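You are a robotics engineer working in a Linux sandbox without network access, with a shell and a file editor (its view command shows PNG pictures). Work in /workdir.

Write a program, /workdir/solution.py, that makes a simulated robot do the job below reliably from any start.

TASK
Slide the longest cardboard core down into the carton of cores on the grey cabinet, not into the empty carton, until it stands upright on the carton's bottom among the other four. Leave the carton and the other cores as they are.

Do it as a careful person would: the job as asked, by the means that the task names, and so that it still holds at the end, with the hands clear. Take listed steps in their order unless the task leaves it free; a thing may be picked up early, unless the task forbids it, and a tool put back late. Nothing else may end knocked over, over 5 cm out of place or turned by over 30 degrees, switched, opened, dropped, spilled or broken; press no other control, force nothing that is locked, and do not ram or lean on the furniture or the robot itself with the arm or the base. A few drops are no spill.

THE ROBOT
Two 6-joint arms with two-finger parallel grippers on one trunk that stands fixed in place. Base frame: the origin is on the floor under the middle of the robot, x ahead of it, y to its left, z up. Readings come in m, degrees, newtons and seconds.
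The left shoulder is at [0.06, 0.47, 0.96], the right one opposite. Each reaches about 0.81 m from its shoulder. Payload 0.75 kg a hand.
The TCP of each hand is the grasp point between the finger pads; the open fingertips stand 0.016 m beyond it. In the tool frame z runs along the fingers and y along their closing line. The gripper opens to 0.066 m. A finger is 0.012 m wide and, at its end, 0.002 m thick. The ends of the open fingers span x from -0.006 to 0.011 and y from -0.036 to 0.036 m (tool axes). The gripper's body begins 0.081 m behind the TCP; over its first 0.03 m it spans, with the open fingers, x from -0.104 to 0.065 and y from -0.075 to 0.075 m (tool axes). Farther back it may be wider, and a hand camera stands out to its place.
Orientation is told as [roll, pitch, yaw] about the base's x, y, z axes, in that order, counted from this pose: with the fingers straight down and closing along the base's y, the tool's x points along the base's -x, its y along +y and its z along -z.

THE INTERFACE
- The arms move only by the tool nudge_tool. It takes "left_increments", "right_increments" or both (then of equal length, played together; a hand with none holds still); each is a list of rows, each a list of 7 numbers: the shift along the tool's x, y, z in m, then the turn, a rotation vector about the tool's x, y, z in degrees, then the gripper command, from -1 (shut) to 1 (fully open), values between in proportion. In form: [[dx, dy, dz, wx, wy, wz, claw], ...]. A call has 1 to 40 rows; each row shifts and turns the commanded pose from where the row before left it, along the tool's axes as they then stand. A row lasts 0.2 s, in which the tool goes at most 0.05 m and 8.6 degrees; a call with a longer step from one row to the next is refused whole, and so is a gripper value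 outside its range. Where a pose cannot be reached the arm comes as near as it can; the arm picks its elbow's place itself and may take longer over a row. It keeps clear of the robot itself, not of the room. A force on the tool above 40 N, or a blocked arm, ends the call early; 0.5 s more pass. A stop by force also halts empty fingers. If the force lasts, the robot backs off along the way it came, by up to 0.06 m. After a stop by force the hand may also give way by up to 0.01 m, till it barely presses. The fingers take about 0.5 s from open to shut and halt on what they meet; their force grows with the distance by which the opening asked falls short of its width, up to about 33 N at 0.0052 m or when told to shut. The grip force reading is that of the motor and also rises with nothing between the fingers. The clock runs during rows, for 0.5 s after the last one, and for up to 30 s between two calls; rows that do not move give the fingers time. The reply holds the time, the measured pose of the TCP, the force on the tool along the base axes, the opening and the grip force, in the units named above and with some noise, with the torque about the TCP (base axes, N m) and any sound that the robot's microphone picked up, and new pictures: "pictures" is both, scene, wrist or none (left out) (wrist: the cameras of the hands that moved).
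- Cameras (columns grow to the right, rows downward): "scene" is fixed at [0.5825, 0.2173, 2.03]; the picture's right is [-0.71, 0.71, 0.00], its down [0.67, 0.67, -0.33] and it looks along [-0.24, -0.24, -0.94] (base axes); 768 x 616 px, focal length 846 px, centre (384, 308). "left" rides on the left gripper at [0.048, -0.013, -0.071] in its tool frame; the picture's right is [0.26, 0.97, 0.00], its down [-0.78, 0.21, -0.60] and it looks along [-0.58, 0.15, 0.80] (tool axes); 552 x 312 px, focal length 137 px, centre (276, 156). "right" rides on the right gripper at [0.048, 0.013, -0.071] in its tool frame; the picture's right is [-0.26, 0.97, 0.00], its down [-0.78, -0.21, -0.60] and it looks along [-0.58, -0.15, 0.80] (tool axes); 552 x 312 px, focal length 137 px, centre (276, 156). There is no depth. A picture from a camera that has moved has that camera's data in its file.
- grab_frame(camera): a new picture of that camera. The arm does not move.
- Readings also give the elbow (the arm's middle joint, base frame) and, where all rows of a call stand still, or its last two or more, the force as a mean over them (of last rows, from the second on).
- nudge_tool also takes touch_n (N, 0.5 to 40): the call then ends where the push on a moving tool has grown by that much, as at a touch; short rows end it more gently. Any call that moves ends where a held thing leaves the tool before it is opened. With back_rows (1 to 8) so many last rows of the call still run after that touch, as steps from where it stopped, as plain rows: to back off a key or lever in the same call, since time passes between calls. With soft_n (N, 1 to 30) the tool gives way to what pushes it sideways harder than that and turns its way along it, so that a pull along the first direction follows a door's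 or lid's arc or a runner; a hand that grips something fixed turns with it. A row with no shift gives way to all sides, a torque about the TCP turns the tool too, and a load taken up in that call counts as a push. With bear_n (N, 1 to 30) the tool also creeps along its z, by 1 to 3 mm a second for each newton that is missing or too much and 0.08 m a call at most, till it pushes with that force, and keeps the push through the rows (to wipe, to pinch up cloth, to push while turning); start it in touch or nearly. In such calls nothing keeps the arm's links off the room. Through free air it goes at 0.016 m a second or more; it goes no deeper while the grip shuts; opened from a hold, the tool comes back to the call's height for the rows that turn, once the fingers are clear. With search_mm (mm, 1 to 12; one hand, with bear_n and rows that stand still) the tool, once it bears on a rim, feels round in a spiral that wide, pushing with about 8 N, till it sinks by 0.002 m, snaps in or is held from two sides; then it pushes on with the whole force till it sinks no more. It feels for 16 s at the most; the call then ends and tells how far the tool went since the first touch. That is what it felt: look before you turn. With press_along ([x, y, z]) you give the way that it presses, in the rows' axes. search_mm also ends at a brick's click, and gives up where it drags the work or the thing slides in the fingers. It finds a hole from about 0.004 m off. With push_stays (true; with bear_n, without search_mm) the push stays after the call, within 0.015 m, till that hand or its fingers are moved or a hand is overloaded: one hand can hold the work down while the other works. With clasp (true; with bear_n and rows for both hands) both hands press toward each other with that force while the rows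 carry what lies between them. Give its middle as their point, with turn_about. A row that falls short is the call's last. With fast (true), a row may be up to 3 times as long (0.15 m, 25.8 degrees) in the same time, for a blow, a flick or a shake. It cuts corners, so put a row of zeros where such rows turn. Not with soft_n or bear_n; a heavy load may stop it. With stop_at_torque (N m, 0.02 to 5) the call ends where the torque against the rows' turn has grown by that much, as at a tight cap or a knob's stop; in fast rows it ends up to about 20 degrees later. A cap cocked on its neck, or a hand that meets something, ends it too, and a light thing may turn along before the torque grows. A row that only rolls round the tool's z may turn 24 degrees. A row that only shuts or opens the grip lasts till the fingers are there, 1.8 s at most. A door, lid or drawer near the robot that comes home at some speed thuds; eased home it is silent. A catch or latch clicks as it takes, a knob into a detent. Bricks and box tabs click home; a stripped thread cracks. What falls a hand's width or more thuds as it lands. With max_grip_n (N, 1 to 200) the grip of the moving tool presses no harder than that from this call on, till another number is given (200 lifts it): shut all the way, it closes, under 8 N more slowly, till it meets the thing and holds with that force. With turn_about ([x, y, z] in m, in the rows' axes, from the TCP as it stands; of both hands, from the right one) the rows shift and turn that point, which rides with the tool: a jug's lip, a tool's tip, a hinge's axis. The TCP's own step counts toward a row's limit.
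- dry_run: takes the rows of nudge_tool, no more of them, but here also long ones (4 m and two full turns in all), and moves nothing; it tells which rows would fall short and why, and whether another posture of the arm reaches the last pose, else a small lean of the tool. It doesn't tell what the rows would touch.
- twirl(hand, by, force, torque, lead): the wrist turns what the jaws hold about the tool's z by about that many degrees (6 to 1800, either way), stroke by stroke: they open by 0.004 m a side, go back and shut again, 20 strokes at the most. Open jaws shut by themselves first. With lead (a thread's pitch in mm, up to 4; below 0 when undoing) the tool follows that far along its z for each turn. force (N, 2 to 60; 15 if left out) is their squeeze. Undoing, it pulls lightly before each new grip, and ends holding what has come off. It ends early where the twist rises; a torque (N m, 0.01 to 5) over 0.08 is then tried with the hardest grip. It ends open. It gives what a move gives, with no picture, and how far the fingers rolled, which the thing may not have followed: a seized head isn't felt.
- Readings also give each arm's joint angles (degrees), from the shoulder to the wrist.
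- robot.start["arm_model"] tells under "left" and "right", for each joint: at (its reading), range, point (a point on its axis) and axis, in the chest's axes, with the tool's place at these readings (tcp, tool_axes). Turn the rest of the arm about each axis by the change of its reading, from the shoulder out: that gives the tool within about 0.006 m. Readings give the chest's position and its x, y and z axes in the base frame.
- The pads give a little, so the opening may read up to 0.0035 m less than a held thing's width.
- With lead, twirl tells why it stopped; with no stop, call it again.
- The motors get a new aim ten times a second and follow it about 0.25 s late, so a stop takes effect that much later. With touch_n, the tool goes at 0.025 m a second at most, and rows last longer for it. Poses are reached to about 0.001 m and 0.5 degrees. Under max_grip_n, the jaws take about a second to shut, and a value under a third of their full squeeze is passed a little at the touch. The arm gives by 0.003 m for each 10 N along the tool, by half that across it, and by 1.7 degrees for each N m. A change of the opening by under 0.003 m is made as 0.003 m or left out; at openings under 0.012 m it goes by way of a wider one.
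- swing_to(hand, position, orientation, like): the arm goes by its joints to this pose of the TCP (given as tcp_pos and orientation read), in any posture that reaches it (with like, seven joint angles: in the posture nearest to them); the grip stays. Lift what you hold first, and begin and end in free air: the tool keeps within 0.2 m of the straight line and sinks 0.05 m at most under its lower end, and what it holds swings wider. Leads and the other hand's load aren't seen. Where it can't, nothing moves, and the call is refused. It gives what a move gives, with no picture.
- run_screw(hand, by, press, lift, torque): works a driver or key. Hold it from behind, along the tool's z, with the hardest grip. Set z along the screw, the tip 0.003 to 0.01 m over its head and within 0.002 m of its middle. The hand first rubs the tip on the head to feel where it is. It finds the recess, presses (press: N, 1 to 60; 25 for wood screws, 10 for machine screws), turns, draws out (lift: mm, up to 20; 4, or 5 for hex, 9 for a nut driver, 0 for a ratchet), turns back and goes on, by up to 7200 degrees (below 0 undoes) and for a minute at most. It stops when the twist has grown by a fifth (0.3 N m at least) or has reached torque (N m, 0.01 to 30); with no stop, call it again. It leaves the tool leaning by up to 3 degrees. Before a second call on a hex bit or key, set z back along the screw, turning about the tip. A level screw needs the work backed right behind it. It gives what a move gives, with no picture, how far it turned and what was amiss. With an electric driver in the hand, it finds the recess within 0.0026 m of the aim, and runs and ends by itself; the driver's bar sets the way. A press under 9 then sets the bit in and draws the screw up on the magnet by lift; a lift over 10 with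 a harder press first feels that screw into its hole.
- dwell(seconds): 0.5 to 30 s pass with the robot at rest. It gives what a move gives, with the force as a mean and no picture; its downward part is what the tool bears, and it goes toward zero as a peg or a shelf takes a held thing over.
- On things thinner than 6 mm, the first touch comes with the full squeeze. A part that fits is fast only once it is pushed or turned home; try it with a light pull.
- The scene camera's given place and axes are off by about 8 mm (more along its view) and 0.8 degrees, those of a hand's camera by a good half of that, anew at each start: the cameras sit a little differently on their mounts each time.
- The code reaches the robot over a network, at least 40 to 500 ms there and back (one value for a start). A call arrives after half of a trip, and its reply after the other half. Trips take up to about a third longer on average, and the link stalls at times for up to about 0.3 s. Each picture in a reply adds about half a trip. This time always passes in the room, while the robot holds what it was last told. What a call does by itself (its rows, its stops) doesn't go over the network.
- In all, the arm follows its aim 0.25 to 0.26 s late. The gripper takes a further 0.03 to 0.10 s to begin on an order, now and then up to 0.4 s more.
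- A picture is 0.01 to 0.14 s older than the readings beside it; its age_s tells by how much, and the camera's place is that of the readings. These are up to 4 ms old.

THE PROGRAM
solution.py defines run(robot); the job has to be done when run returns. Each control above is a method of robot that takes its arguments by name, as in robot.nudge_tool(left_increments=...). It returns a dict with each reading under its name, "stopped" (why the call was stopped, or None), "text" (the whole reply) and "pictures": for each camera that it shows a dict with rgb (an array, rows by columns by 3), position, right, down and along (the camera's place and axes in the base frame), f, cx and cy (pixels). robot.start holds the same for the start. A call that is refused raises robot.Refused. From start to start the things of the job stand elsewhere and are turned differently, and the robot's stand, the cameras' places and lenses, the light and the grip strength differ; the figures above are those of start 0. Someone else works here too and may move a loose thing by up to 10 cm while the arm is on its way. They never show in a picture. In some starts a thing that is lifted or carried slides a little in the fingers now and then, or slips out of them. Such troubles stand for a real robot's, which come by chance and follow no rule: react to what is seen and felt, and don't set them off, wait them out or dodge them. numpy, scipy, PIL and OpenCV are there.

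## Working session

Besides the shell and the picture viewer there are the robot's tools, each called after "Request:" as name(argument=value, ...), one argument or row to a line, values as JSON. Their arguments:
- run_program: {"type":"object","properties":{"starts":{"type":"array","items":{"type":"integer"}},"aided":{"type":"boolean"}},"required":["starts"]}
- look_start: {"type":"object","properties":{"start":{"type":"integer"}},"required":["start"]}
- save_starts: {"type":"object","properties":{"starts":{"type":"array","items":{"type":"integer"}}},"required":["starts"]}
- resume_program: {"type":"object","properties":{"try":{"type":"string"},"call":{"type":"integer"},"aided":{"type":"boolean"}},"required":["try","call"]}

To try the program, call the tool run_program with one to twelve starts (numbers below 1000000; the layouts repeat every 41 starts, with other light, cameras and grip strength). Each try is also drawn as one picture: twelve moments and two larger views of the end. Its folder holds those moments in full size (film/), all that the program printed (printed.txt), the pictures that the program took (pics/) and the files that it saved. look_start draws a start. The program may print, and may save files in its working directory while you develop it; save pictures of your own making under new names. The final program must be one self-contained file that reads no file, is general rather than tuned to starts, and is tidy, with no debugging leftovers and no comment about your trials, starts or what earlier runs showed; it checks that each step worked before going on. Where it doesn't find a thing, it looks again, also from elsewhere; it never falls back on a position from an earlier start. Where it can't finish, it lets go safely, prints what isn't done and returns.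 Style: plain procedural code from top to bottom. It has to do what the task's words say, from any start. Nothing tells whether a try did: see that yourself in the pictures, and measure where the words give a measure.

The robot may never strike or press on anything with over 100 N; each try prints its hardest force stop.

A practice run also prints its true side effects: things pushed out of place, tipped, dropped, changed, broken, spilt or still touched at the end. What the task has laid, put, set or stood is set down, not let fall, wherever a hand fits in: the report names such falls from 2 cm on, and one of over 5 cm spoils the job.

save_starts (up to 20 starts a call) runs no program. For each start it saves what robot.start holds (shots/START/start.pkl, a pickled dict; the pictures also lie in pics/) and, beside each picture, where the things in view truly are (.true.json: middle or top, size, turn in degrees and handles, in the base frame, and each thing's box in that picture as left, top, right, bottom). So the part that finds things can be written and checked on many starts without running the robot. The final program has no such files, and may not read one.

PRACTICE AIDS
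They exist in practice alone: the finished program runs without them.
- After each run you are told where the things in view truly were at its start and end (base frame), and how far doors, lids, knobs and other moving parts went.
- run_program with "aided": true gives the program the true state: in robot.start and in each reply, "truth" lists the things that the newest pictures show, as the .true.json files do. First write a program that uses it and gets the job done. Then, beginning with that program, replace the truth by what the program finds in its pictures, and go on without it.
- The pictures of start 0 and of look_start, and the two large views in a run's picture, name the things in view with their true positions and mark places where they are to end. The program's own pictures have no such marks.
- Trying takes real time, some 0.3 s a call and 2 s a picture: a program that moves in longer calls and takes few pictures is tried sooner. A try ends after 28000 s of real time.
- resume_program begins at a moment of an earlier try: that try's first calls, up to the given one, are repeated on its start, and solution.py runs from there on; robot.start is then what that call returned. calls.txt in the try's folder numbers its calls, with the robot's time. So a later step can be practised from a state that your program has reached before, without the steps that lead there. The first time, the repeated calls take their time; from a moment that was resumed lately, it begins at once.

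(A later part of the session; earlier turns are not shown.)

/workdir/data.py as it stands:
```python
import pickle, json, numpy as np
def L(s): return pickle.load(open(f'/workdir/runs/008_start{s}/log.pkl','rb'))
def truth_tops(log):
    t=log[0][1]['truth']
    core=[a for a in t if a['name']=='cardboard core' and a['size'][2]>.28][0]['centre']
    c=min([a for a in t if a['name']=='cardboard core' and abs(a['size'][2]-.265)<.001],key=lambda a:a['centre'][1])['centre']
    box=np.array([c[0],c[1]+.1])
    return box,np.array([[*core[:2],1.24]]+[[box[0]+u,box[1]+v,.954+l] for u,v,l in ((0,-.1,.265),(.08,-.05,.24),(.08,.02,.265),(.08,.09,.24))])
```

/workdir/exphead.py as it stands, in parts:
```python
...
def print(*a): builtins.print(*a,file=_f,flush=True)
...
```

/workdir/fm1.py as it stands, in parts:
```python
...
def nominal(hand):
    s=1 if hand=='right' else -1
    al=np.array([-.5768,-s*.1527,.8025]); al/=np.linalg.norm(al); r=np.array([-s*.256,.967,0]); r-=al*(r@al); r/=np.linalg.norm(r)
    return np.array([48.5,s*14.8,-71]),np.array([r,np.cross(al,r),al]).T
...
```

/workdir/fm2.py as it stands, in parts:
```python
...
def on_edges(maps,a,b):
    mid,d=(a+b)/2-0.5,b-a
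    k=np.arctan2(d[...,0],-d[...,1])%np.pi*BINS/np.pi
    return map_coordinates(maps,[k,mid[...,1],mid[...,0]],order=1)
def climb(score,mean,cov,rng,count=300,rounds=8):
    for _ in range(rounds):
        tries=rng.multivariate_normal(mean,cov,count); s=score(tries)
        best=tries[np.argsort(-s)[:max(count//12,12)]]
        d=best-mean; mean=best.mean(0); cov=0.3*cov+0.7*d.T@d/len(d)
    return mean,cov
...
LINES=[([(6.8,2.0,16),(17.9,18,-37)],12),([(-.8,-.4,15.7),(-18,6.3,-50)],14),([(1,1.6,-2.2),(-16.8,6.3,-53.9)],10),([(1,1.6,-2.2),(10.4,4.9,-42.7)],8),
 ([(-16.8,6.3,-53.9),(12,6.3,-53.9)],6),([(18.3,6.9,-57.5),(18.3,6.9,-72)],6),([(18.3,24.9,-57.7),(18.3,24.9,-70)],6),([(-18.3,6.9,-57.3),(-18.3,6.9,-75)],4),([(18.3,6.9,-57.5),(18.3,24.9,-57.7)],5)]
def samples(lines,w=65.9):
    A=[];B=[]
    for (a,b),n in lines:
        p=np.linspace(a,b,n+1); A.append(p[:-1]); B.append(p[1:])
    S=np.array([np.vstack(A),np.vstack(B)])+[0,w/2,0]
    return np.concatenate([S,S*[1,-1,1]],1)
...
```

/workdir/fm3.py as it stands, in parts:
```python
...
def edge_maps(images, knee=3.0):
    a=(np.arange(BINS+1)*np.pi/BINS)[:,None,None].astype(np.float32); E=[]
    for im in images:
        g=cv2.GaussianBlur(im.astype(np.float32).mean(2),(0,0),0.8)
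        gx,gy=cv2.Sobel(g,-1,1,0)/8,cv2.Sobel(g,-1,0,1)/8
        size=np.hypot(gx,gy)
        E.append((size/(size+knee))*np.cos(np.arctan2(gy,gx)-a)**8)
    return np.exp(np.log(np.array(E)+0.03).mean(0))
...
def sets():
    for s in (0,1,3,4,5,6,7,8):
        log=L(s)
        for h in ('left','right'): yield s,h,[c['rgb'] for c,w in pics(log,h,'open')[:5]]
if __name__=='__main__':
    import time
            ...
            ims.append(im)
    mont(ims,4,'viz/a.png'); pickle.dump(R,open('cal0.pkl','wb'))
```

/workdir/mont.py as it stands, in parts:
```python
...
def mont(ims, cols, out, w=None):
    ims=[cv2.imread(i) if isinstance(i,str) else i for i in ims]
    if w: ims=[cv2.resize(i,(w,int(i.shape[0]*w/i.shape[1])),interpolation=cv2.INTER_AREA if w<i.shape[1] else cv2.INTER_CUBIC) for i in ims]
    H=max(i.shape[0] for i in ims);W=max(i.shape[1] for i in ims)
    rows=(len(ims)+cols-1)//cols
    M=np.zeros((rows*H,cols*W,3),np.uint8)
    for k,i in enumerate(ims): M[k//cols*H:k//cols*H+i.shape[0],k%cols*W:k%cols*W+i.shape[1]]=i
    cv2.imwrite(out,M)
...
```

View /workdir/viz/a.png

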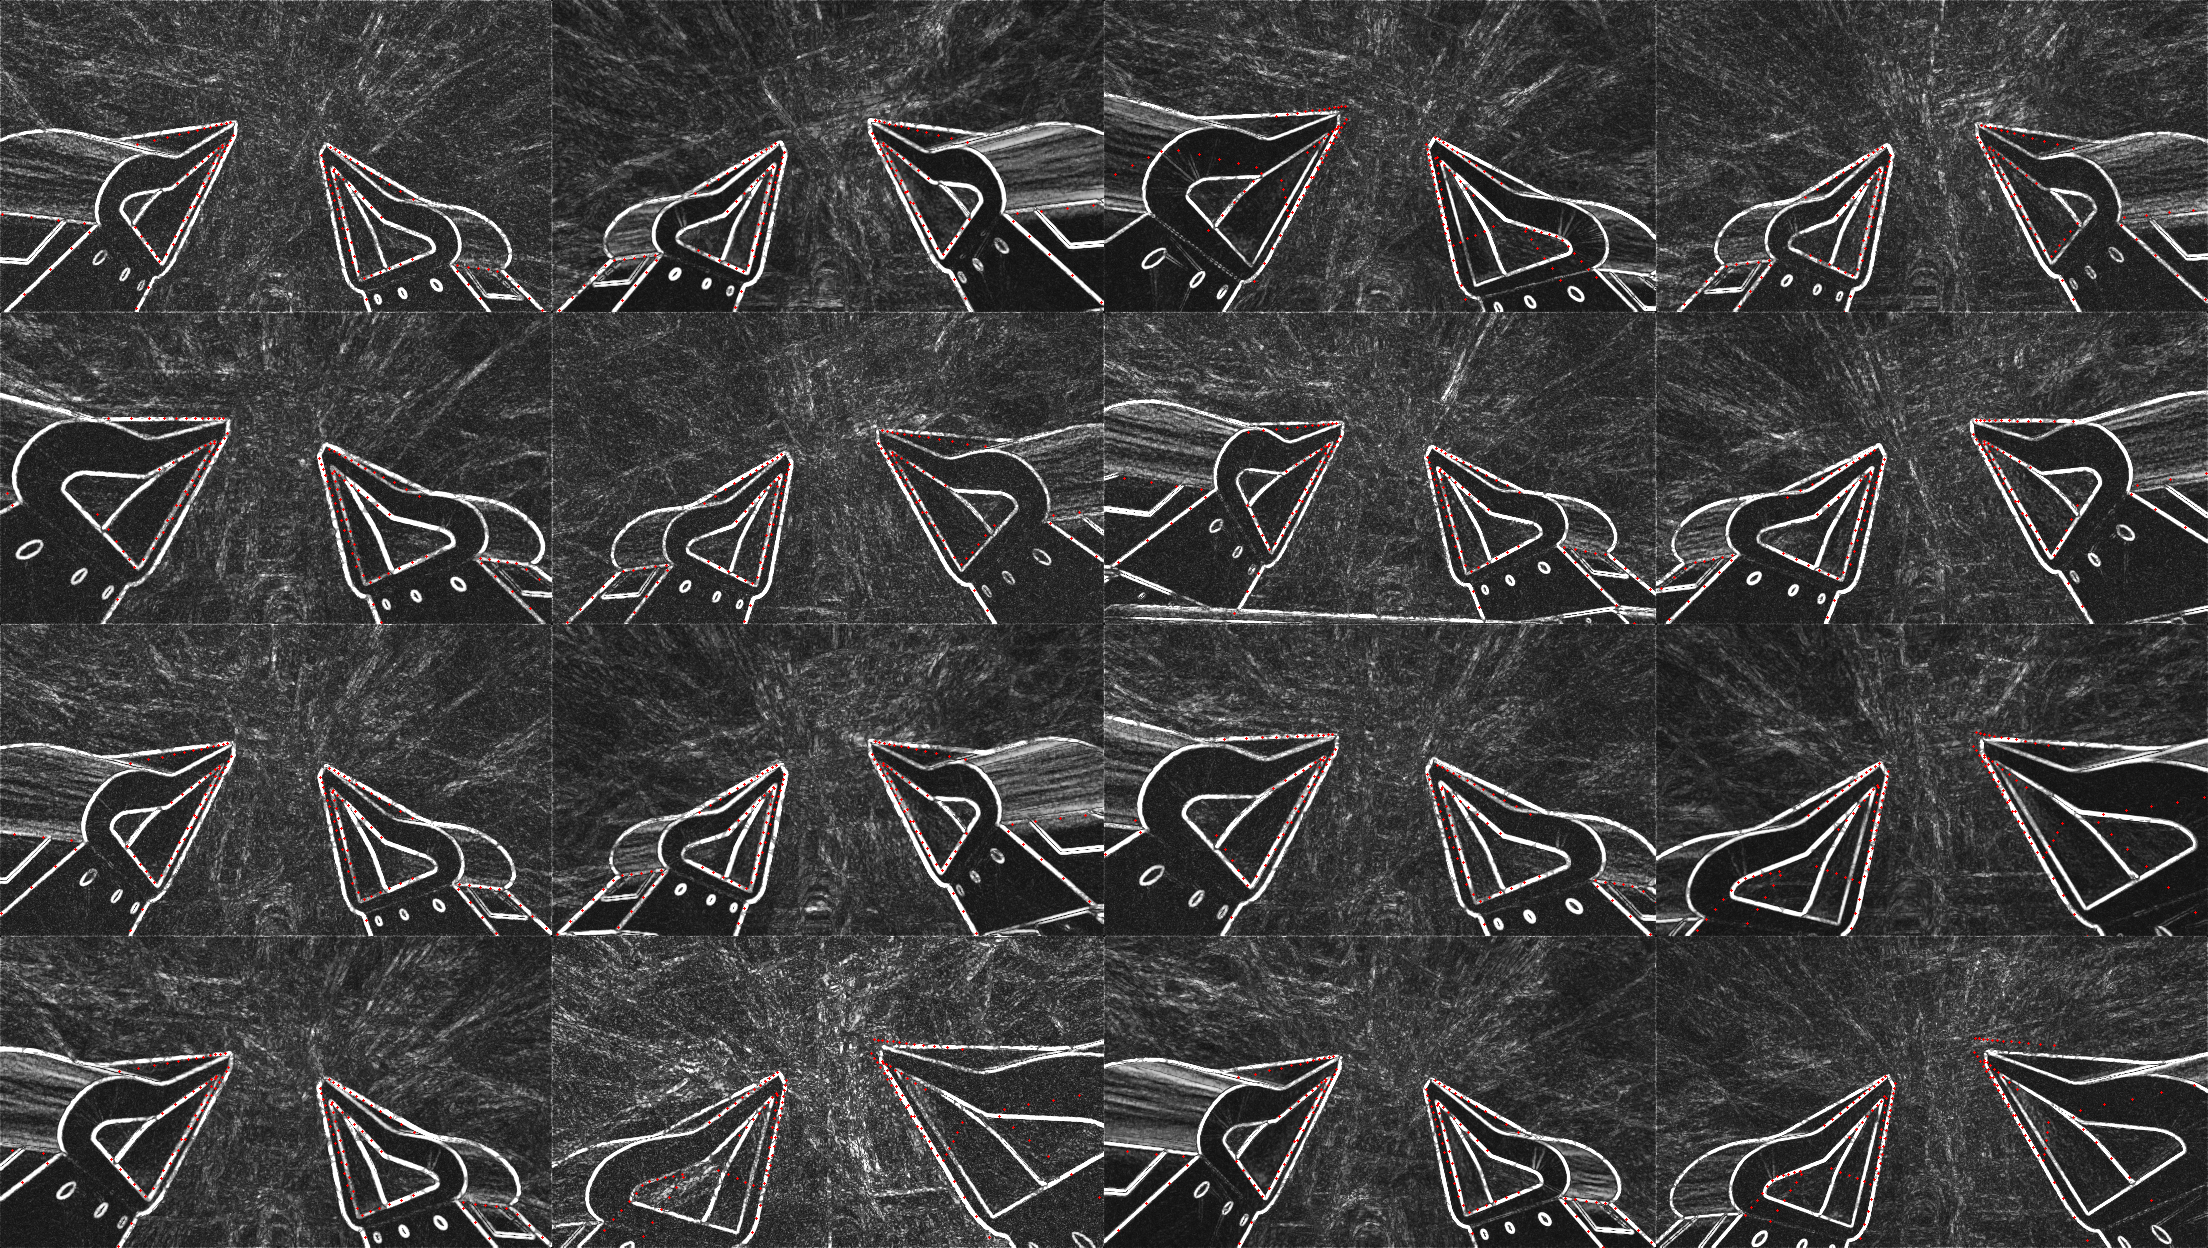

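```bash
cd /workdir && cat > v8.py <<'E'
from vis import *
from data import *
np.set_printoptions(precision=1,suppress=True,linewidth=200)
DOWN=np.diag([-1.,1,-1])
lsd=cv2.createLineSegmentDetector()
def vertical(c):
    g=cv2.resize(cv2.cvtColor(c['rgb'],cv2.COLOR_RGB2GRAY),None,fx=2,fy=2,interpolation=cv2.INTER_CUBIC)
    s=(lsd.detect(g)[0][:,0]+.5)/2; ln=np.hypot(*(s[:,:2]-s[:,2:]).T); s=s[ln>14]; ln=ln[ln>14]
    A=np.array([c['right'],c['down'],c['along']]).T
    ray=lambda u:np.c_[(u-[c['cx'],c['cy']])/c['f'],np.ones(len(u))]@A.T
    n=np.cross(ray(s[:,:2]),ray(s[:,2:])); n/=np.linalg.norm(n,axis=1)[:,None]
    a=np.radians(np.arange(-8,8,.1)); X,Y=np.meshgrid(a,a,indexing='ij')
    sc=(np.exp(-((X[...,None]*n[:,0]+Y[...,None]*n[:,1]+n[:,2])/np.radians(.6))**2)*ln).sum(-1)
    i,j=np.unravel_index(sc.argmax(),sc.shape); return np.degrees([a[i],a[j]]),sc.max()
for s in (0,5,6,8):
    log=L(s)
    for h in ('left','right'):
        for t,r in log:
            c=r.get('pictures',{}).get(h)
            if c is None or t.startswith(('half','closed','leg')): continue
            R=Rot.from_euler('xyz',r[h+'_orientation'],degrees=True).as_matrix()@DOWN
            v,sc=vertical(c); w=np.array([v[1],-v[0],0])
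            A=np.array([c['right'],c['down'],c['along']]).T
            print(s,t.ljust(13),h[0],'world',w[:2],'tool',R.T@w,'cam',A.T@w,int(sc),'given',R.T@(c['position']-np.array(r[h+'_tcp_pos']))*1000,(R.T@c['right']*100),(R.T@c['along']*100),c['f'],c['cx'],c['cy'])
E
python v8.py
```

```text
0 start         l world [-2.2 -0.2] tool [ 2.2 -0.2  0. ] cam [ 0.4 -1.8 -1.3] 449 given [ 48.1 -15.1 -71.5] [25.5 96.7  0.1] [-57.6  15.1  80.3] 136.6 276.0 156.0
0 up left       l world [-2.3  1.9] tool [ 0.6 -0.1 -2.9] cam [ 0.1  1.2 -2.7] 1238 given [ 48.  -15.4 -71.7] [25.7 96.6  0.1] [-57.6  15.2  80.3] 136.6 276.0 156.0
0 survey left   l world [-1.5  1.7] tool [-1.2  0.4 -1.8] cam [ 0.1  2.2 -0.7] 677 given [ 48.1 -15.5 -71.6] [25.7 96.6 -0.1] [-57.6  15.4  80.3] 136.6 276.0 156.0
0 survey left   l world [-2.2  1. ] tool [-1.3  0.6 -1.9] cam [ 0.2  2.3 -0.7] 854 given [ 48.1 -15.8 -71.4] [25.7 96.6 -0.1] [-57.7  15.5  80.2] 136.6 276.0 156.0
0 park left     l world [-3.  -0.2] tool [ 0.  -0.2 -3. ] cam [-0.1  1.7 -2.5] 703 given [ 48.3 -15.3 -71.6] [25.7 96.6  0.1] [-57.7  15.3  80.3] 136.6 276.0 156.0
0 pre left      l world [-3.1  1.5] tool [-0.  -0.8 -3.4] cam [-0.7  1.9 -2.8] 758 given [ 48.1 -15.4 -71.8] [25.8 96.6  0. ] [-57.7  15.4  80.2] 136.6 276.0 156.0
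0 pre left      l world [-3.3  1.7] tool [-0.  -0.7 -3.6] cam [-0.7  2.  -3. ] 935 given [ 48.3 -15.6 -71.9] [25.7 96.6 -0. ] [-57.7  15.4  80.2] 136.6 276.0 156.0
0 near left     l world [-3.4  1.4] tool [-0.  -1.  -3.5] cam [-1.   1.9 -3. ] 774 given [ 48.3 -15.4 -71.6] [25.7 96.6  0. ] [-57.7  15.3  80.2] 136.6 276.0 156.0
0 near left     l world [-3.2  1.8] tool [ 0.  -0.6 -3.6] cam [-0.6  2.  -3. ] 945 given [ 47.9 -15.3 -71.5] [25.7 96.6  0. ] [-57.7  15.3  80.2] 136.6 276.0 156.0
0 in left       l world [-3.2  1.7] tool [ 0.  -0.7 -3.6] cam [-0.6  2.  -3. ] 761 given [ 47.8 -15.6 -71.4] [25.7 96.6 -0.1] [-57.6  15.4  80.3] 136.6 276.0 156.0
0 shut left     l world [-3.3  1.7] tool [ 0.  -0.7 -3.6] cam [-0.7  2.  -3. ] 719 given [ 48.2 -15.4 -71.6] [25.8 96.6  0.1] [-57.7  15.3  80.2] 136.6 276.0 156.0
0 open left     l world [-2.   2.8] tool [-0.  -0.4 -3.4] cam [-0.4  2.  -2.8] 530 given [ 48.1 -15.6 -71.4] [25.7 96.6 -0. ] [-57.7  15.4  80.2] 136.6 276.0 156.0
0 back left     l world [-2.   2.1] tool [-0.  -0.7 -2.8] cam [-0.7  1.6 -2.3] 659 given [ 48.1 -15.6 -71.5] [25.7 96.6 -0.1] [-57.7  15.4  80.2] 136.6 276.0 156.0
0 survey left   l world [-1.8  1.4] tool [-1.3  0.6 -1.8] cam [ 0.3  2.2 -0.6] 788 given [ 47.9 -15.2 -71.5] [25.7 96.6  0. ] [-57.6  15.3  80.3] 136.6 276.0 156.0
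0 start         r world [0.3 1.2] tool [-0.3  1.2 -0. ] cam [ 1.2 -0.  -0. ] 1052 given [ 49.2  14.3 -70.6] [-25.6  96.7   0.2] [-57.7 -15.4  80.2] 136.6 276.0 156.0
0 up right      r world [0.7 1.6] tool [0.5 0.1 1.7] cam [-0.  -1.4  1. ] 1095 given [ 48.8  14.  -70.8] [-25.5  96.7   0.1] [-57.7 -15.3  80.3] 136.6 276.0 156.0
0 survey right  r world [0.9 1.1] tool [0.9 0.2 1.1] cam [-0.  -1.4  0.4] 679 given [ 48.5  14.4 -70.5] [-25.7  96.7  -0.1] [-57.8 -15.3  80.2] 136.6 276.0 156.0
0 survey right  r world [1.4 0.7] tool [1.  0.1 1.2] cam [-0.1 -1.5  0.4] 827 given [ 49.1  14.1 -70.6] [-25.6  96.7  -0.2] [-57.9 -15.1  80.1] 136.6 276.0 156.0
0 park right    r world [1.9 0. ] tool [-0.  -0.   1.9] cam [-0.  -1.1  1.6] 897 given [ 49.   14.4 -70.7] [-25.5  96.7   0.1] [-57.6 -15.3  80.3] 136.6 276.0 156.0
5 start         l world [ 1.3 -1.4] tool [-1.3 -1.4 -0. ] cam [-1.7  0.7  0.5] 804 given [ 48.3 -15.6 -71.1] [25.7 96.7 -0. ] [-57.8  15.4  80.1] 136.6 276.0 156.0
5 up left       l world [-0.9 -0.5] tool [ 1.  -0.2 -0.2] cam [ 0.1 -0.7 -0.7] 1277 given [ 48.1 -15.8 -71.6] [25.6 96.7 -0.1] [-57.6  15.3  80.3] 136.6 276.0 156.0
5 survey left   l world [-1.2 -0.4] tool [ 0.1  1.2 -0.4] cam [ 1.2  0.4 -0.1] 790 given [ 48.1 -15.5 -71.4] [25.5 96.7 -0.1] [-57.7  15.2  80.2] 136.6 276.0 156.0
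5 survey left   l world [-0.  -0.7] tool [0.4 0.5 0.3] cam [ 0.6 -0.3  0.1] 863 given [ 48.  -15.5 -71.5] [25.5 96.7  0.1] [-57.7  15.1  80.3] 136.6 276.0 156.0
5 park left     l world [-0.3 -1.2] tool [ 0.  -1.2 -0.3] cam [-1.2 -0.1 -0.4] 801 given [ 48.1 -15.3 -71.8] [25.6 96.7  0.1] [-57.8  15.2  80.2] 136.6 276.0 156.0
5 pre left      l world [-1.  -1.1] tool [-0.  -1.5 -0.2] cam [-1.4 -0.2 -0.3] 942 given [ 48.1 -15.4 -71.4] [25.5 96.7  0.1] [-57.7  15.1  80.2] 136.6 276.0 156.0
5 pre left      l world [-0.6 -0.9] tool [-0.  -1.1  0. ] cam [-1.  -0.2 -0.1] 1040 given [ 48.2 -15.7 -71.7] [25.5 96.7 -0.1] [-57.7  15.3  80.2] 136.6 276.0 156.0
5 near left     l world [-0.8 -1.2] tool [-0.  -1.4  0.1] cam [-1.4 -0.3 -0.2] 1166 given [ 48.  -15.6 -71.6] [25.5 96.7  0.2] [-57.7  15.1  80.3] 136.6 276.0 156.0
5 near left     l world [-0.8 -1.1] tool [-0.  -1.4  0. ] cam [-1.3 -0.3 -0.2] 1106 given [ 48.1 -15.4 -71.8] [25.5 96.7 -0. ] [-57.7  15.2  80.2] 136.6 276.0 156.0
5 in left       l world [-0.7 -1.2] tool [-0.  -1.4  0.1] cam [-1.3 -0.4 -0.1] 1254 given [ 48.  -15.6 -71.6] [25.5 96.7 -0. ] [-57.8  15.3  80.2] 136.6 276.0 156.0
5 shut left     l world [-0.8 -1.3] tool [-0.  -1.5  0.1] cam [-1.5 -0.4 -0.1] 972 given [ 48.  -15.1 -71.6] [25.5 96.7  0.1] [-57.7  15.1  80.2] 136.6 276.0 156.0
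5 open left     l world [-0.9 -0.9] tool [-0.  -1.3  0.1] cam [-1.2 -0.3 -0.1] 784 given [ 48.  -15.5 -71.4] [25.4 96.7  0. ] [-57.8  15.2  80.2] 136.6 276.0 156.0
5 back left     l world [-1.1 -0.5] tool [-0.  -1.2 -0.3] cam [-1.1 -0.1 -0.4] 926 given [ 48.  -15.4 -71.6] [25.5 96.7  0.1] [-57.7  15.1  80.2] 136.6 276.0 156.0
5 survey left   l world [-1.  -0.7] tool [ 0.2  1.2 -0.2] cam [ 1.2  0.2 -0.1] 860 given [ 48.2 -15.3 -71.7] [25.5 96.7  0.1] [-57.7  15.2  80.2] 136.6 276.0 156.0
5 start         r world [-0.5 -1.8] tool [ 0.5 -1.8  0. ] cam [-1.9 -0.  -0. ] 846 given [ 49.1  14.4 -70.5] [-25.6  96.7  -0.1] [-57.7 -15.2  80.2] 136.6 276.0 156.0
5 up right      r world [-2.7 -3.4] tool [-0.2 -0.1 -4.3] cam [-0.   2.8 -3.3] 976 given [ 49.1  14.1 -70.6] [-25.6  96.7  -0.1] [-57.8 -15.2  80.2] 136.6 276.0 156.0
5 survey right  r world [-2.6 -2.4] tool [-2.  -0.9 -2.7] cam [-0.4  3.4 -0.9] 807 given [ 49.1  14.3 -70.5] [-25.6  96.7  -0.1] [-57.6 -15.2  80.3] 136.6 276.0 156.0
5 survey right  r world [-3.4 -1.2] tool [-2.2 -0.8 -2.7] cam [-0.2  3.5 -0.8] 1058 given [ 49.1  14.2 -70.7] [-25.7  96.7  -0. ] [-57.6 -15.2  80.3] 136.6 276.0 156.0
5 park right    r world [-4.5 -0.6] tool [ 0.1 -0.5 -4.5] cam [-0.5  2.8 -3.6] 718 given [ 49.1  14.1 -70.4] [-25.6  96.7   0. ] [-57.8 -15.3  80.2] 136.6 276.0 156.0
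6 start         l world [ 0.4 -0.3] tool [-0.4 -0.3 -0. ] cam [-0.4  0.2  0.2] 495 given [ 47.7 -15.5 -71.5] [25.5 96.7 -0. ] [-57.6  15.2  80.3] 136.6 276.0 156.0
6 up left       l world [ 1.3 -1.6] tool [-0.  -0.   2.1] cam [-0.  -1.2  1.7] 1029 given [ 48.3 -15.5 -71.7] [25.6 96.7 -0. ] [-57.7  15.3  80.3] 136.6 276.0 156.0
6 survey left   l world [ 0.1 -1.9] tool [1.2 0.8 1.2] cam [ 1.1 -1.5  0.4] 752 given [ 48.1 -15.5 -71.7] [25.6 96.7 -0. ] [-57.7  15.3  80.2] 136.6 276.0 156.0
6 survey left   l world [ 0.9 -1.5] tool [1.1 0.6 1.2] cam [ 0.9 -1.4  0.4] 907 given [ 48.2 -15.5 -71.4] [25.6 96.7 -0.1] [-57.7  15.4  80.2] 136.6 276.0 156.0
6 park left     l world [1.1 0. ] tool [-0.  -0.   1.1] cam [-0.  -0.7  0.9] 661 given [ 48.1 -15.8 -71.6] [25.6 96.7 -0. ] [-57.7  15.3  80.3] 136.6 276.0 156.0
6 pre left      l world [ 1.1 -1.8] tool [-0.  -0.5  2. ] cam [-0.5 -1.3  1.6] 630 given [ 47.9 -15.5 -71.9] [25.7 96.6 -0. ] [-57.7  15.3  80.3] 136.6 276.0 156.0
6 pre left      l world [ 1.4 -1.4] tool [ 0.  -0.1  2. ] cam [-0.1 -1.2  1.6] 651 given [ 48.1 -15.8 -71.5] [25.6 96.7 -0. ] [-57.6  15.3  80.3] 136.6 276.0 156.0
6 near left     l world [ 1.1 -1.7] tool [-0.  -0.5  2. ] cam [-0.5 -1.3  1.5] 786 given [ 48.2 -15.4 -71.4] [25.6 96.7 -0. ] [-57.7  15.3  80.3] 136.6 276.0 156.0
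6 near left     l world [ 1.  -1.7] tool [-0.  -0.5  1.9] cam [-0.5 -1.2  1.4] 941 given [ 48.  -15.4 -71.4] [25.7 96.6 -0. ] [-57.6  15.4  80.2] 136.6 276.0 156.0
6 in left       l world [ 1.  -1.7] tool [-0.  -0.5  1.9] cam [-0.5 -1.2  1.4] 765 given [ 48.1 -15.2 -71.7] [25.6 96.7  0.1] [-57.7  15.1  80.3] 136.6 276.0 156.0
6 shut left     l world [ 1.  -1.8] tool [-0.  -0.6  2. ] cam [-0.6 -1.3  1.5] 637 given [ 48.2 -15.8 -71.4] [25.7 96.6 -0.1] [-57.7  15.4  80.2] 136.6 276.0 156.0
6 open left     l world [ 1.1 -1.7] tool [ 0.1 -0.3  2. ] cam [-0.3 -1.3  1.5] 517 given [ 47.8 -15.5 -71.9] [25.7 96.6  0.1] [-57.6  15.2  80.3] 136.6 276.0 156.0
6 back left     l world [ 0.9 -1.9] tool [-0.1 -0.6  2. ] cam [-0.6 -1.3  1.6] 710 given [ 48.1 -15.8 -71.7] [25.7 96.6 -0.1] [-57.7  15.4  80.2] 136.6 276.0 156.0
6 survey left   l world [ 0.4 -1.8] tool [1.2 0.7 1.2] cam [ 1.  -1.5  0.4] 753 given [ 47.8 -15.4 -71.7] [25.6 96.7 -0. ] [-57.7  15.3  80.2] 136.6 276.0 156.0
6 start         r world [-0.2  0. ] tool [ 0.2 -0.   0. ] cam [-0.1 -0.2 -0.1] 830 given [ 48.8  14.3 -70.4] [-25.5  96.7   0.1] [-57.7 -15.3  80.2] 136.6 276.0 156.0
6 up right      r world [-5.  -6.6] tool [-0.7 -0.2 -8.2] cam [-0.   5.5 -6.2] 1295 given [ 49.2  14.1 -70.5] [-25.7  96.7  -0. ] [-57.7 -15.3  80.2] 136.6 276.0 156.0
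6 survey right  r world [-4.  -5.2] tool [-4.2 -0.5 -5. ] cam [ 0.5  6.4 -1.5] 595 given [ 48.9  14.2 -70.7] [-25.6  96.7  -0.1] [-57.8 -15.3  80.2] 136.6 276.0 156.0
6 survey right  r world [-5.9 -2.4] tool [-4.  -1.  -4.9] cam [ 0.1  6.2 -1.4] 976 given [ 48.9  14.1 -70.7] [-25.6  96.7  -0.1] [-57.7 -15.3  80.2] 136.6 276.0 156.0
6 park right    r world [-7.9 -0.3] tool [ 0.1 -0.3 -7.9] cam [-0.3  4.7 -6.3] 685 given [ 49.2  14.3 -70.5] [-25.6  96.7   0. ] [-57.7 -15.3  80.2] 136.6 276.0 156.0
8 start         l world [1.5 0.3] tool [-1.5  0.3 -0. ] cam [-0.1  1.2  0.9] 678 given [ 48.3 -15.6 -71.6] [25.5 96.7  0.1] [-57.7  15.1  80.3] 136.6 276.0 156.0
8 up left       l world [-1.6  2.5] tool [-0.3  0.1 -3. ] cam [-0.   2.  -2.2] 1397 given [ 48.3 -15.5 -71.5] [25.7 96.6  0.1] [-57.7  15.3  80.3] 136.6 276.0 156.0
8 survey left   l world [-1.   2.1] tool [-1.4 -0.2 -1.8] cam [-0.5  2.2 -0.7] 1064 given [ 48.2 -15.4 -71.6] [25.6 96.7 -0.1] [-57.6  15.3  80.3] 136.6 276.0 156.0
8 survey left   l world [-1.4  1.8] tool [-1.4 -0.5 -1.7] cam [-0.9  2.  -0.6] 1241 given [ 47.8 -15.3 -71.6] [25.7 96.6 -0.1] [-57.6  15.4  80.3] 136.6 276.0 156.0
8 park left     l world [-3.8  0.3] tool [ 0.1  0.3 -3.8] cam [ 0.3  2.3 -3. ] 713 given [ 47.9 -15.6 -71.6] [25.7 96.6  0.2] [-57.6  15.2  80.3] 136.6 276.0 156.0
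8 pre left      l world [-2.5  1.9] tool [-0.   0.5 -3.1] cam [ 0.5  2.  -2.4] 759 given [ 48.1 -15.5 -71.6] [25.7 96.6  0.1] [-57.8  15.2  80.2] 136.6 276.0 156.0
8 pre left      l world [-2.4  1.8] tool [ 0.   0.5 -3. ] cam [ 0.5  1.9 -2.3] 1258 given [ 48.2 -15.7 -71.6] [25.8 96.6  0. ] [-57.7  15.4  80.2] 136.6 276.0 156.0
8 near left     l world [-2.3  1.8] tool [ 0.   0.5 -2.9] cam [ 0.5  1.8 -2.2] 1149 given [ 48.1 -15.5 -71.6] [25.7 96.6  0.1] [-57.7  15.2  80.2] 136.6 276.0 156.0
8 near left     l world [-2.2  1.8] tool [ 0.   0.6 -2.8] cam [ 0.5  1.8 -2.2] 1252 given [ 48.4 -15.5 -71.5] [25.7 96.6  0. ] [-57.7  15.3  80.3] 136.6 276.0 156.0
8 in left       l world [-2.3  1.8] tool [ 0.   0.5 -2.9] cam [ 0.5  1.8 -2.2] 949 given [ 48.  -15.6 -71.3] [25.8 96.6  0. ] [-57.7  15.4  80.2] 136.6 276.0 156.0
8 shut left     l world [-2.3  1.8] tool [ 0.   0.5 -2.9] cam [ 0.5  1.8 -2.2] 886 given [ 48.2 -15.3 -71.3] [25.7 96.6 -0. ] [-57.7  15.4  80.2] 136.6 276.0 156.0
8 open left     l world [-1.   2.8] tool [-0.   0.9 -2.8] cam [ 0.8  1.9 -2.1] 757 given [ 48.  -15.6 -71.5] [25.7 96.6  0.2] [-57.7  15.2  80.3] 136.6 276.0 156.0
8 back left     l world [-0.6  3.3] tool [-0.   1.5 -3. ] cam [ 1.5  2.1 -2.2] 961 given [ 47.8 -15.5 -71.8] [25.7 96.6  0.1] [-57.8  15.3  80.2] 136.6 276.0 156.0
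8 survey left   l world [-1.2  1.8] tool [-1.4 -0.1 -1.7] cam [-0.4  2.  -0.6] 981 given [ 47.8 -15.3 -71.5] [25.6 96.7 -0.2] [-57.5  15.4  80.3] 136.6 276.0 156.0
8 start         r world [-2.5  3.9] tool [2.5 3.9 0. ] cam [ 3.1 -2.8 -2. ] 829 given [ 49.2  14.6 -70.4] [-25.8  96.6   0.2] [-57.6 -15.6  80.2] 136.6 276.0 156.0
8 up right      r world [-5.6 -0.6] tool [ 3.7  0.7 -4.2] cam [-0.3 -0.5 -5.6] 1369 given [ 49.2  14.  -70.6] [-25.6  96.7   0.1] [-57.7 -15.4  80.2] 136.6 276.0 156.0
8 survey right  r world [-4.4  0.6] tool [-0.6 -3.9 -2. ] cam [-3.6  2.5 -0.7] 789 given [ 48.9  14.2 -70.1] [-25.7  96.7  -0.1] [-57.7 -15.2  80.2] 136.6 276.0 156.0
8 survey right  r world [-3.8  2.2] tool [-0.8 -3.7 -2.2] cam [-3.4  2.7 -0.7] 960 given [ 49.   14.2 -70.8] [-25.5  96.7  -0.1] [-57.7 -15.1  80.2] 136.6 276.0 156.0
8 park right    r world [-3.6  3.9] tool [ 0.1  3.8 -3.7] cam [ 3.7  1.3 -3.6] 1040 given [ 48.7  14.3 -70.5] [-25.5  96.7   0.3] [-57.6 -15.4  80.3] 136.6 276.0 156.0
```

```bash
cd /workdir
cat > fm4.py <<'E'
from fm3 import *
def cam_of(hand,X):
    p,A=nominal(hand); return p+X[:,:3]@A.T, A@Rot.from_rotvec(X[:,3:],degrees=True).as_matrix()
def prm(hand,X,P):
    p,B=cam_of(hand,X)
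    d=(P.reshape(1,-1,3)-p[:,None])@B; return (np.array([276,156])+136.6*d[...,:2]/np.maximum(d[...,2:],1)).reshape(len(X),*P.shape[:-1],2)
SP=np.array([4,4,9,.5,.5,.5])
def calibrate(hand,maps,S,seed=0):
    rng=np.random.default_rng(seed); mean,cov=np.zeros(6),np.diag(SP**2)
    far=np.array([cv2.distanceTransform((m<0.36).astype(np.uint8),cv2.DIST_L2,3) for m in maps])
    for reach in (5,2.5,0):
        m=1/(1+(far/reach)**2) if reach else maps
        def score(X):
            u=prm(hand,X,S); return on_edges(m,u[:,0],u[:,1]).mean(1)-0.001*((X/SP)**2).sum(1)
        mean,cov=climb(score,mean,cov*1.5,rng,2000 if reach>4 else 250,4 if reach else 10)
    return mean,score(mean[None])[0]
LINES[0]=([(6.8,2.0,16),(17.9,20.5,-37)],12)
def show(R,S,M):
    ims=[]
    for (s,h),x in R.items():
        im=cv2.cvtColor(np.clip(M[s,h].max(0)*200,0,255).astype(np.uint8),cv2.COLOR_GRAY2BGR)
        for u in prm(h,x[None],S)[0].mean(0): cv2.circle(im,(int(u[0]),int(u[1])),1,(0,0,255),-1)
        ims.append(im[90:])
    mont(ims,4,'viz/a.png')
if __name__=='__main__':
    import time
    S=samples(LINES);R={};M={}
    for s,h,cs in sets():
            t=time.time(); M[s,h]=maps=edge_maps(cs)
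            x,sc=calibrate(h,maps,S); x2,sc2=calibrate(h,maps,S,1); print(s,h,len(cs),x,round(sc,3),x2,round(sc2,3),round(time.time()-t,1))
            R[s,h]=x=x if sc>sc2 else x2
    show(R,S,M); pickle.dump(R,open('cal0.pkl','wb'))
E
python fm4.py
```

```text
0 left 5 [-1.2 -1.8  1.  -0.2 -0.  -0.3] 0.388 [-1.2 -1.8  1.  -0.2 -0.  -0.3] 0.388 1.1
0 right 5 [ 0.4 -0.  -0.3 -0.1 -0.2 -0.1] 0.415 [ 0.3 -0.  -0.3 -0.1 -0.2 -0. ] 0.415 1.0
1 left 5 [-2.4  4.6  4.2  0.6 -0.1 -1.1] 0.31 [-2.4  4.6  4.2  0.6 -0.1 -1.1] 0.31 1.0
1 right 5 [-2.2 -1.9 -0.3 -0.  -0.1 -0.5] 0.335 [-2.3 -1.9 -0.3 -0.  -0.1 -0.5] 0.335 1.0
3 left 5 [ 0.   6.5  6.3 -0.1  0.2 -0.2] 0.307 [ 0.   6.5  6.3 -0.1  0.2 -0.2] 0.307 1.0
3 right 5 [-3.8  1.4  1.6 -0.1 -0.7 -0. ] 0.344 [-5.1  1.4  1.5  0.1  0.  -0.5] 0.345 1.0
4 left 5 [-2.4  5.8  0.4 -0.2 -0.1 -0.3] 0.382 [-2.7  5.8  0.5 -0.3  0.2 -0.3] 0.382 1.0
4 right 5 [ 2.   6.2  3.7 -0.1 -0.1  0.5] 0.396 [ 2.   6.2  3.7 -0.1 -0.1  0.5] 0.396 1.0
5 left 5 [-0.3 -0.   1.8 -0.1  0.1  0.1] 0.395 [-0.3 -0.   1.8 -0.1  0.   0.1] 0.395 1.0
5 right 5 [-0.5  1.7 -1.3 -0.4  0.1  0. ] 0.437 [-0.5  1.7 -1.3 -0.4  0.1  0. ] 0.437 1.0
6 left 5 [-2.5  4.   7.1 -0.2  0.7  0.2] 0.342 [-2.5  4.   7.1 -0.2  0.7  0.2] 0.342 1.0
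6 right 5 [-2.   7.  -8.5 -0.8 -0.3 -0.2] 0.293 [-2.1  7.  -8.5 -0.8 -0.3 -0.2] 0.293 1.0
7 left 5 [ 1.   0.3  3.8 -0.4 -0.1 -0.5] 0.357 [ 1.   0.3  3.8 -0.4 -0.1 -0.5] 0.357 1.0
7 right 3 [-3.3  9.  -7.  -0.6 -0.5  0.1] 0.297 [-3.3  9.  -7.  -0.6 -0.5  0.2] 0.297 0.8
8 left 5 [-1.3 -0.5  1.2 -0.1 -0.1 -0.2] 0.406 [-1.4 -0.4  1.2 -0.  -0.1 -0.2] 0.405 1.1
8 right 5 [-5.2  1.8  6.2  0.2  0.  -0.4] 0.288 [-4.3  0.4  8.1 -0.2 -0.6 -0.3] 0.302 1.0
```

View /workdir/viz/a.png

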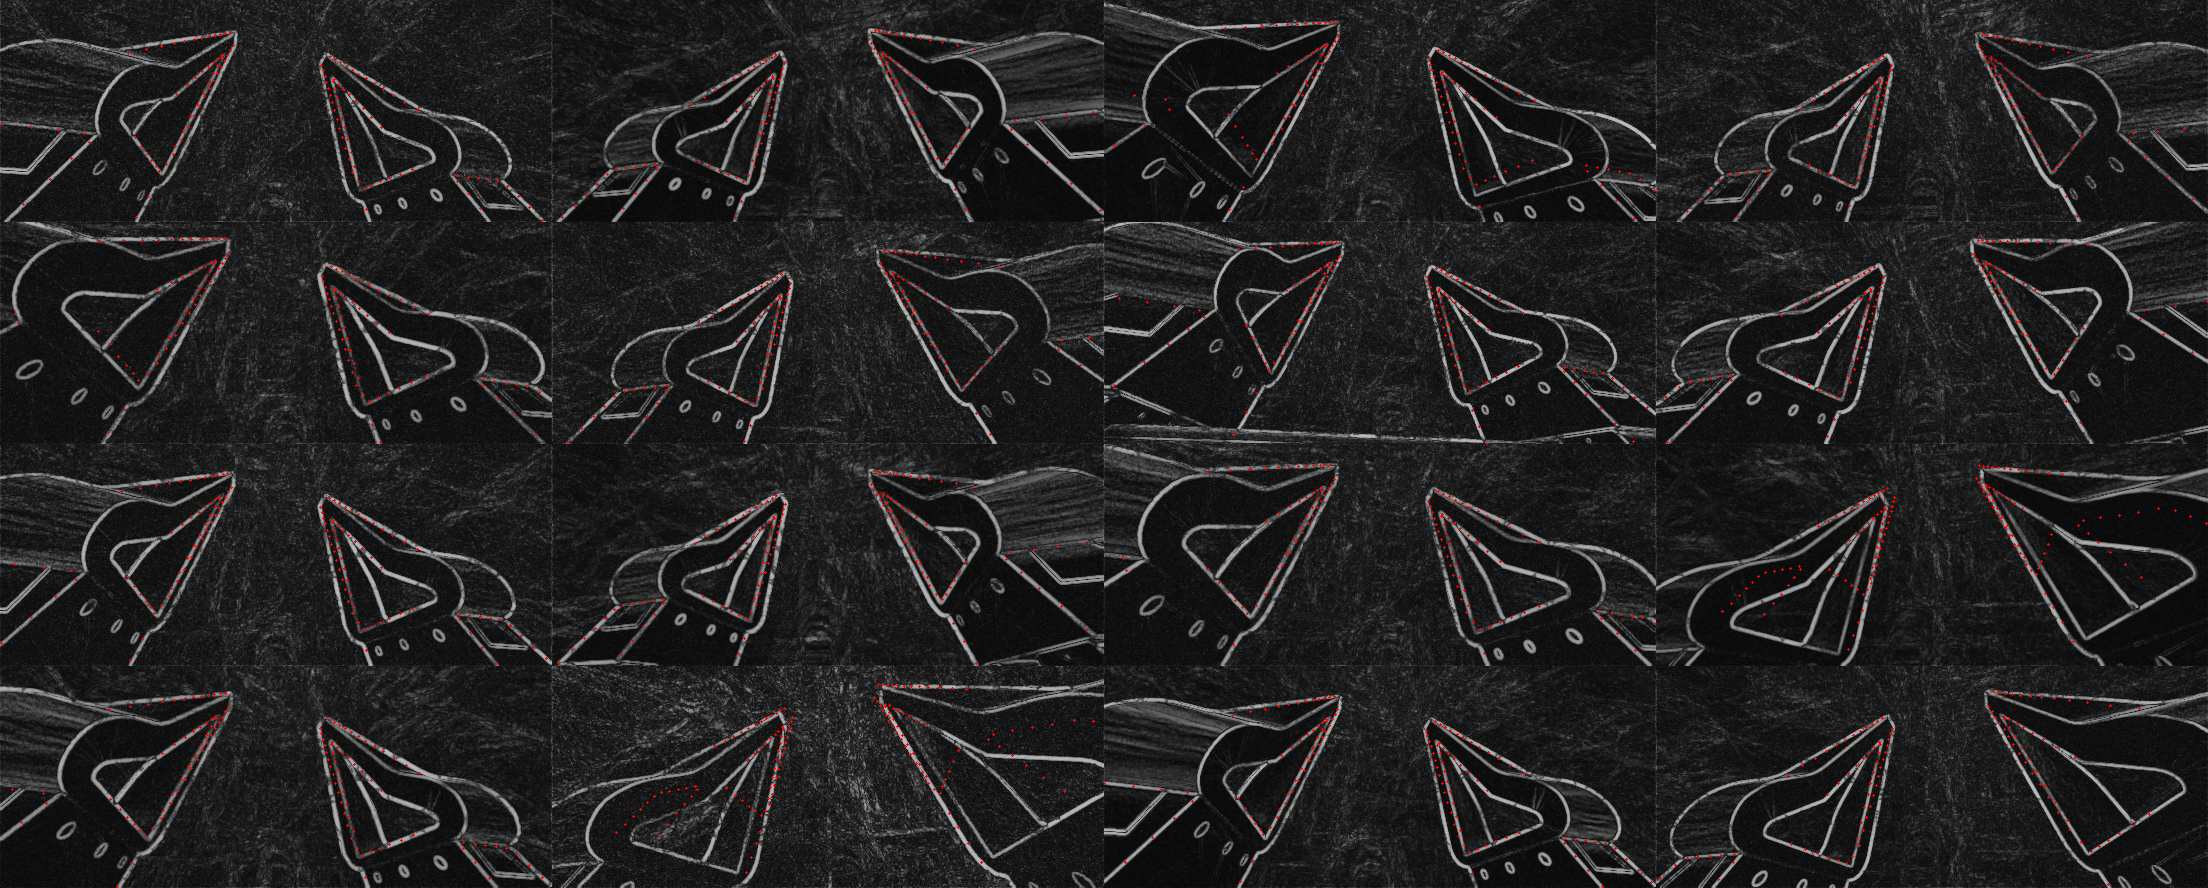

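```bash
cd /workdir && cat > fm5.py <<'E'
from fm4 import *
x0=np.array([[0.3,0,-.3,-.1,-.2,-.1]]); p,B=cam_of('right',x0); p=p[0];B=B[0]
def back(uv,a,b,s=-1):
    u,v=(uv[0]+.5)/3,(uv[1]+.5)/3+80; d=B@[(u-276)/136.6,(v-156)/136.6,1]
    t=(32.95+a+b*p[2]-s*p[1])/(s*d[1]-b*d[2]); P=p+t*d; return np.array([P[0],s*P[1]-32.95,P[2]])
for n,L_,a,b in (('inner',[(497,338),(440,348),(385,358),(345,378),(317,415),(306,460),(312,495),(328,520)],1.5,-.092),('outer',[(388,349),(280,367),(225,388),(182,430),(163,480),(168,515),(186,540)],7,-.31),('win',[(511,405),(450,425),(395,447),(378,465),(377,482),(392,492),(586,577)],1.5,-.092),('low',[(700,212),(628,565),(617,592),(598,608),(577,611)],1.5,-.092),('winback',[(548,440),(513,540),(625,293)],7,-.31)):
    print(n,[tuple(back(u,a,b).round(1).tolist()) for u in L_])
print('innerR',[tuple(back(u,1.5,-.092,1).round(1).tolist()) for u in [(1112,213),(1140,216),(1200,200),(1260,213),(1315,262),(1348,330),(1355,370),(1352,399)]])
print('winR',[tuple(back(u,1.5,-.092,1).round(1).tolist()) for u in [(1143,305),(1200,309),(1250,317),(1280,338),(1289,362),(1283,380),(1171,534)]])
print('outerR',[tuple(back(u,7,-.31,1).round(1).tolist()) for u in [(955,122),(1290,168),(1400,145),(1520,133),(1640,158)]])
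E
python fm5.py
```

```text
inner [(17.6, 4.9, -37.2), (22.0, 5.3, -41.8), (25.3, 5.7, -45.4), (26.5, 6.0, -48.5), (25.7, 6.3, -51.7), (23.5, 6.5, -54.6), (20.9, 6.7, -56.5), (18.3, 6.8, -57.5)]
outer [(20.2, 18.8, -38.1), (26.0, 20.7, -44.3), (27.4, 21.7, -47.6), (26.4, 22.9, -51.3), (23.7, 23.9, -54.6), (20.9, 24.5, -56.5), (17.9, 24.9, -57.7)]
win [(10.0, 5.4, -42.1), (14.9, 5.8, -47.2), (18.1, 6.2, -51.1), (18.2, 6.4, -52.9), (17.1, 6.5, -54.0), (15.2, 6.5, -54.2), (-17.3, 6.4, -53.7)]
low [(-1.4, -0.0, 16.7), (-25.8, 6.1, -50.3), (-25.6, 6.4, -53.7), (-22.6, 6.7, -56.2), (-18.4, 6.8, -57.2)]
winback [(-9.3, 18.2, -36.1), (-16.1, 22.0, -48.4), (-1.5, 10.1, -9.8)]
innerR [(17.1, 4.8, -35.5), (19.2, 5.1, -39.1), (24.5, 5.6, -44.4), (26.2, 6.0, -48.7), (25.2, 6.3, -52.5), (22.3, 6.6, -55.5), (20.2, 6.7, -56.8), (18.2, 6.8, -57.5)]
winR [(9.7, 5.4, -42.1), (15.1, 5.9, -47.4), (18.1, 6.2, -50.9), (18.4, 6.4, -53.0), (17.1, 6.5, -54.1), (15.4, 6.5, -54.4), (-17.8, 6.5, -53.9)]
outerR [(5.1, 0.9, 19.7), (20.1, 18.6, -37.5), (24.6, 20.2, -42.7), (27.1, 21.5, -46.8), (27.0, 22.7, -50.7)]
```

```bash
cd /workdir && cat > fm6.py <<'E'
from fm4 import *
OUT=[[(6.8,2.0,16),(20.1,18.7,-37.8)],
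 [(27.3,21.7,-47.4),(26.4,22.9,-51.3),(23.7,23.9,-54.6),(18.3,24.9,-57.7),(18.3,24.9,-70)],
 [(25.3,5.7,-45.4),(26.4,6,-48.6),(25.4,6.3,-52.1),(22.8,6.5,-55.1),(18.3,6.8,-57.5),(18.3,6.9,-70)],
 [(-1.4,0,16),(-25.8,6.1,-50.3)],[(-18.3,6.9,-58),(-18.3,6.9,-72)],
 [(1,1.6,-2.2),(9.9,5.4,-42.1),(18.1,6.2,-51),(18.3,6.4,-53),(16.2,6.5,-54.3),(-17.5,6.5,-53.8),(1,1.6,-2.2)]]
def counts(OUT): return [[int(np.ceil(np.linalg.norm(np.subtract(a,b))/4)) for a,b in zip(l,l[1:])] for l in OUT]
CN=counts(OUT)
def samples(OUT,w=65.9):
    P=[np.linspace(a,b,n+1) for l,c in zip(OUT,CN) for a,b,n in zip(l,l[1:],c)]
    S=np.array([np.vstack([p[:-1] for p in P]),np.vstack([p[1:] for p in P])])+[0,w/2,0]
    return np.concatenate([S,S*[1,-1,1]],1)
def calibrate(hand,maps,S,seed=0):
    rng=np.random.default_rng(seed); mean,cov=np.zeros(6),np.diag(SP**2)
    far=np.array([cv2.distanceTransform((m<0.36).astype(np.uint8),cv2.DIST_L2,3) for m in maps])
    for reach in (6,3,0):
        m=1/(1+(far/reach)**2) if reach else maps
        def score(X):
            u=prm(hand,X,S); w=np.minimum(np.linalg.norm(u[:,0]-u[:,1],axis=-1),12)*((u>0)&(u<[552,312])).all((1,3))
            return (w*on_edges(m,u[:,0],u[:,1])).sum(1)/np.maximum(w.sum(1),500)-0.001*((X/SP)**2).sum(1)
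        mean,cov=climb(score,mean,cov*1.5,rng,2000 if reach>4 else 250,4 if reach else 10)
    return mean,score(mean[None])[0]
if __name__=='__main__':
    import time
    S=samples(OUT);R={};M={}; print(S.shape)
    for s,h,cs in sets():
            t=time.time(); M[s,h]=maps=edge_maps(cs)
            x,sc=calibrate(h,maps,S); x2,sc2=calibrate(h,maps,S,1); print(s,h,len(cs),x,round(sc,3),x2,round(sc2,3),round(time.time()-t,1))
            R[s,h]=x=x if sc>sc2 else x2
    show(R,S,M); pickle.dump(R,open('cal0.pkl','wb'))
E
python fm6.py
```

```text
(2, 192, 3)
0 left 5 [-0.7 -1.8  0.9 -0.2 -0.3 -0.1] 0.577 [-0.7 -1.8  0.9 -0.2 -0.3 -0.1] 0.577 1.8
0 right 5 [ 0.6 -0.1 -0.1 -0.1 -0.2  0.1] 0.578 [ 0.6 -0.1 -0.1 -0.2 -0.2  0.1] 0.578 1.7
1 left 5 [-2.8  2.5  6.9  0.2  0.3 -0.8] 0.572 [-2.8  2.5  6.8  0.2  0.3 -0.8] 0.572 1.8
1 right 5 [-1.9 -1.6 -0.4  0.3 -0.  -0.1] 0.527 [-2.  -1.7 -0.4  0.3 -0.  -0.1] 0.527 1.8
3 left 5 [1.1 6.3 6.7 0.2 0.  0.6] 0.539 [1.1 6.2 6.7 0.2 0.  0.6] 0.539 1.7
3 right 5 [-4.2  1.5  1.5  0.1 -0.3  0.1] 0.555 [-4.2  1.5  1.5  0.1 -0.3  0.1] 0.555 1.7
4 left 5 [-3.3  6.2  0.2  0.2  0.4 -0.5] 0.562 [-3.3  6.2  0.2  0.2  0.3 -0.5] 0.562 1.6
4 right 5 [1.9 6.4 3.5 0.3 0.1 0.5] 0.61 [1.9 6.4 3.5 0.3 0.1 0.5] 0.61 1.6
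5 left 5 [-0.5 -0.1  2.  -0.2 -0.1 -0.2] 0.584 [-0.5 -0.1  2.  -0.2 -0.1 -0.2] 0.584 1.6
5 right 5 [-0.3  1.9 -1.1 -0.3  0.1  0.3] 0.596 [-0.3  1.9 -1.1 -0.3  0.1  0.3] 0.596 1.6
6 left 5 [-1.2  4.3  6.7  0.4 -0.2  0.6] 0.566 [-1.3  4.2  6.7  0.4 -0.1  0.6] 0.567 1.6
6 right 5 [-1.2  0.8 10.5  0.5  0.   0.3] 0.599 [-1.2  0.8 10.5  0.4  0.   0.3] 0.599 1.5
7 left 5 [ 1.2  0.6  3.5  0.1 -0.2 -0.4] 0.567 [ 1.2  0.6  3.5  0.1 -0.2 -0.4] 0.567 1.5
7 right 3 [-2.3  2.7 11.3  0.4 -0.5  0.5] 0.571 [-2.4  2.7 11.3  0.4 -0.5  0.5] 0.571 1.2
8 left 5 [-1.4 -0.5  1.4  0.1 -0.1 -0.1] 0.579 [-1.4 -0.5  1.4  0.1 -0.1 -0.2] 0.579 1.5
8 right 5 [-4.2  1.   7.8  0.4 -0.6 -0. ] 0.59 [-4.2  1.   7.8  0.4 -0.5 -0.1] 0.59 1.4
```

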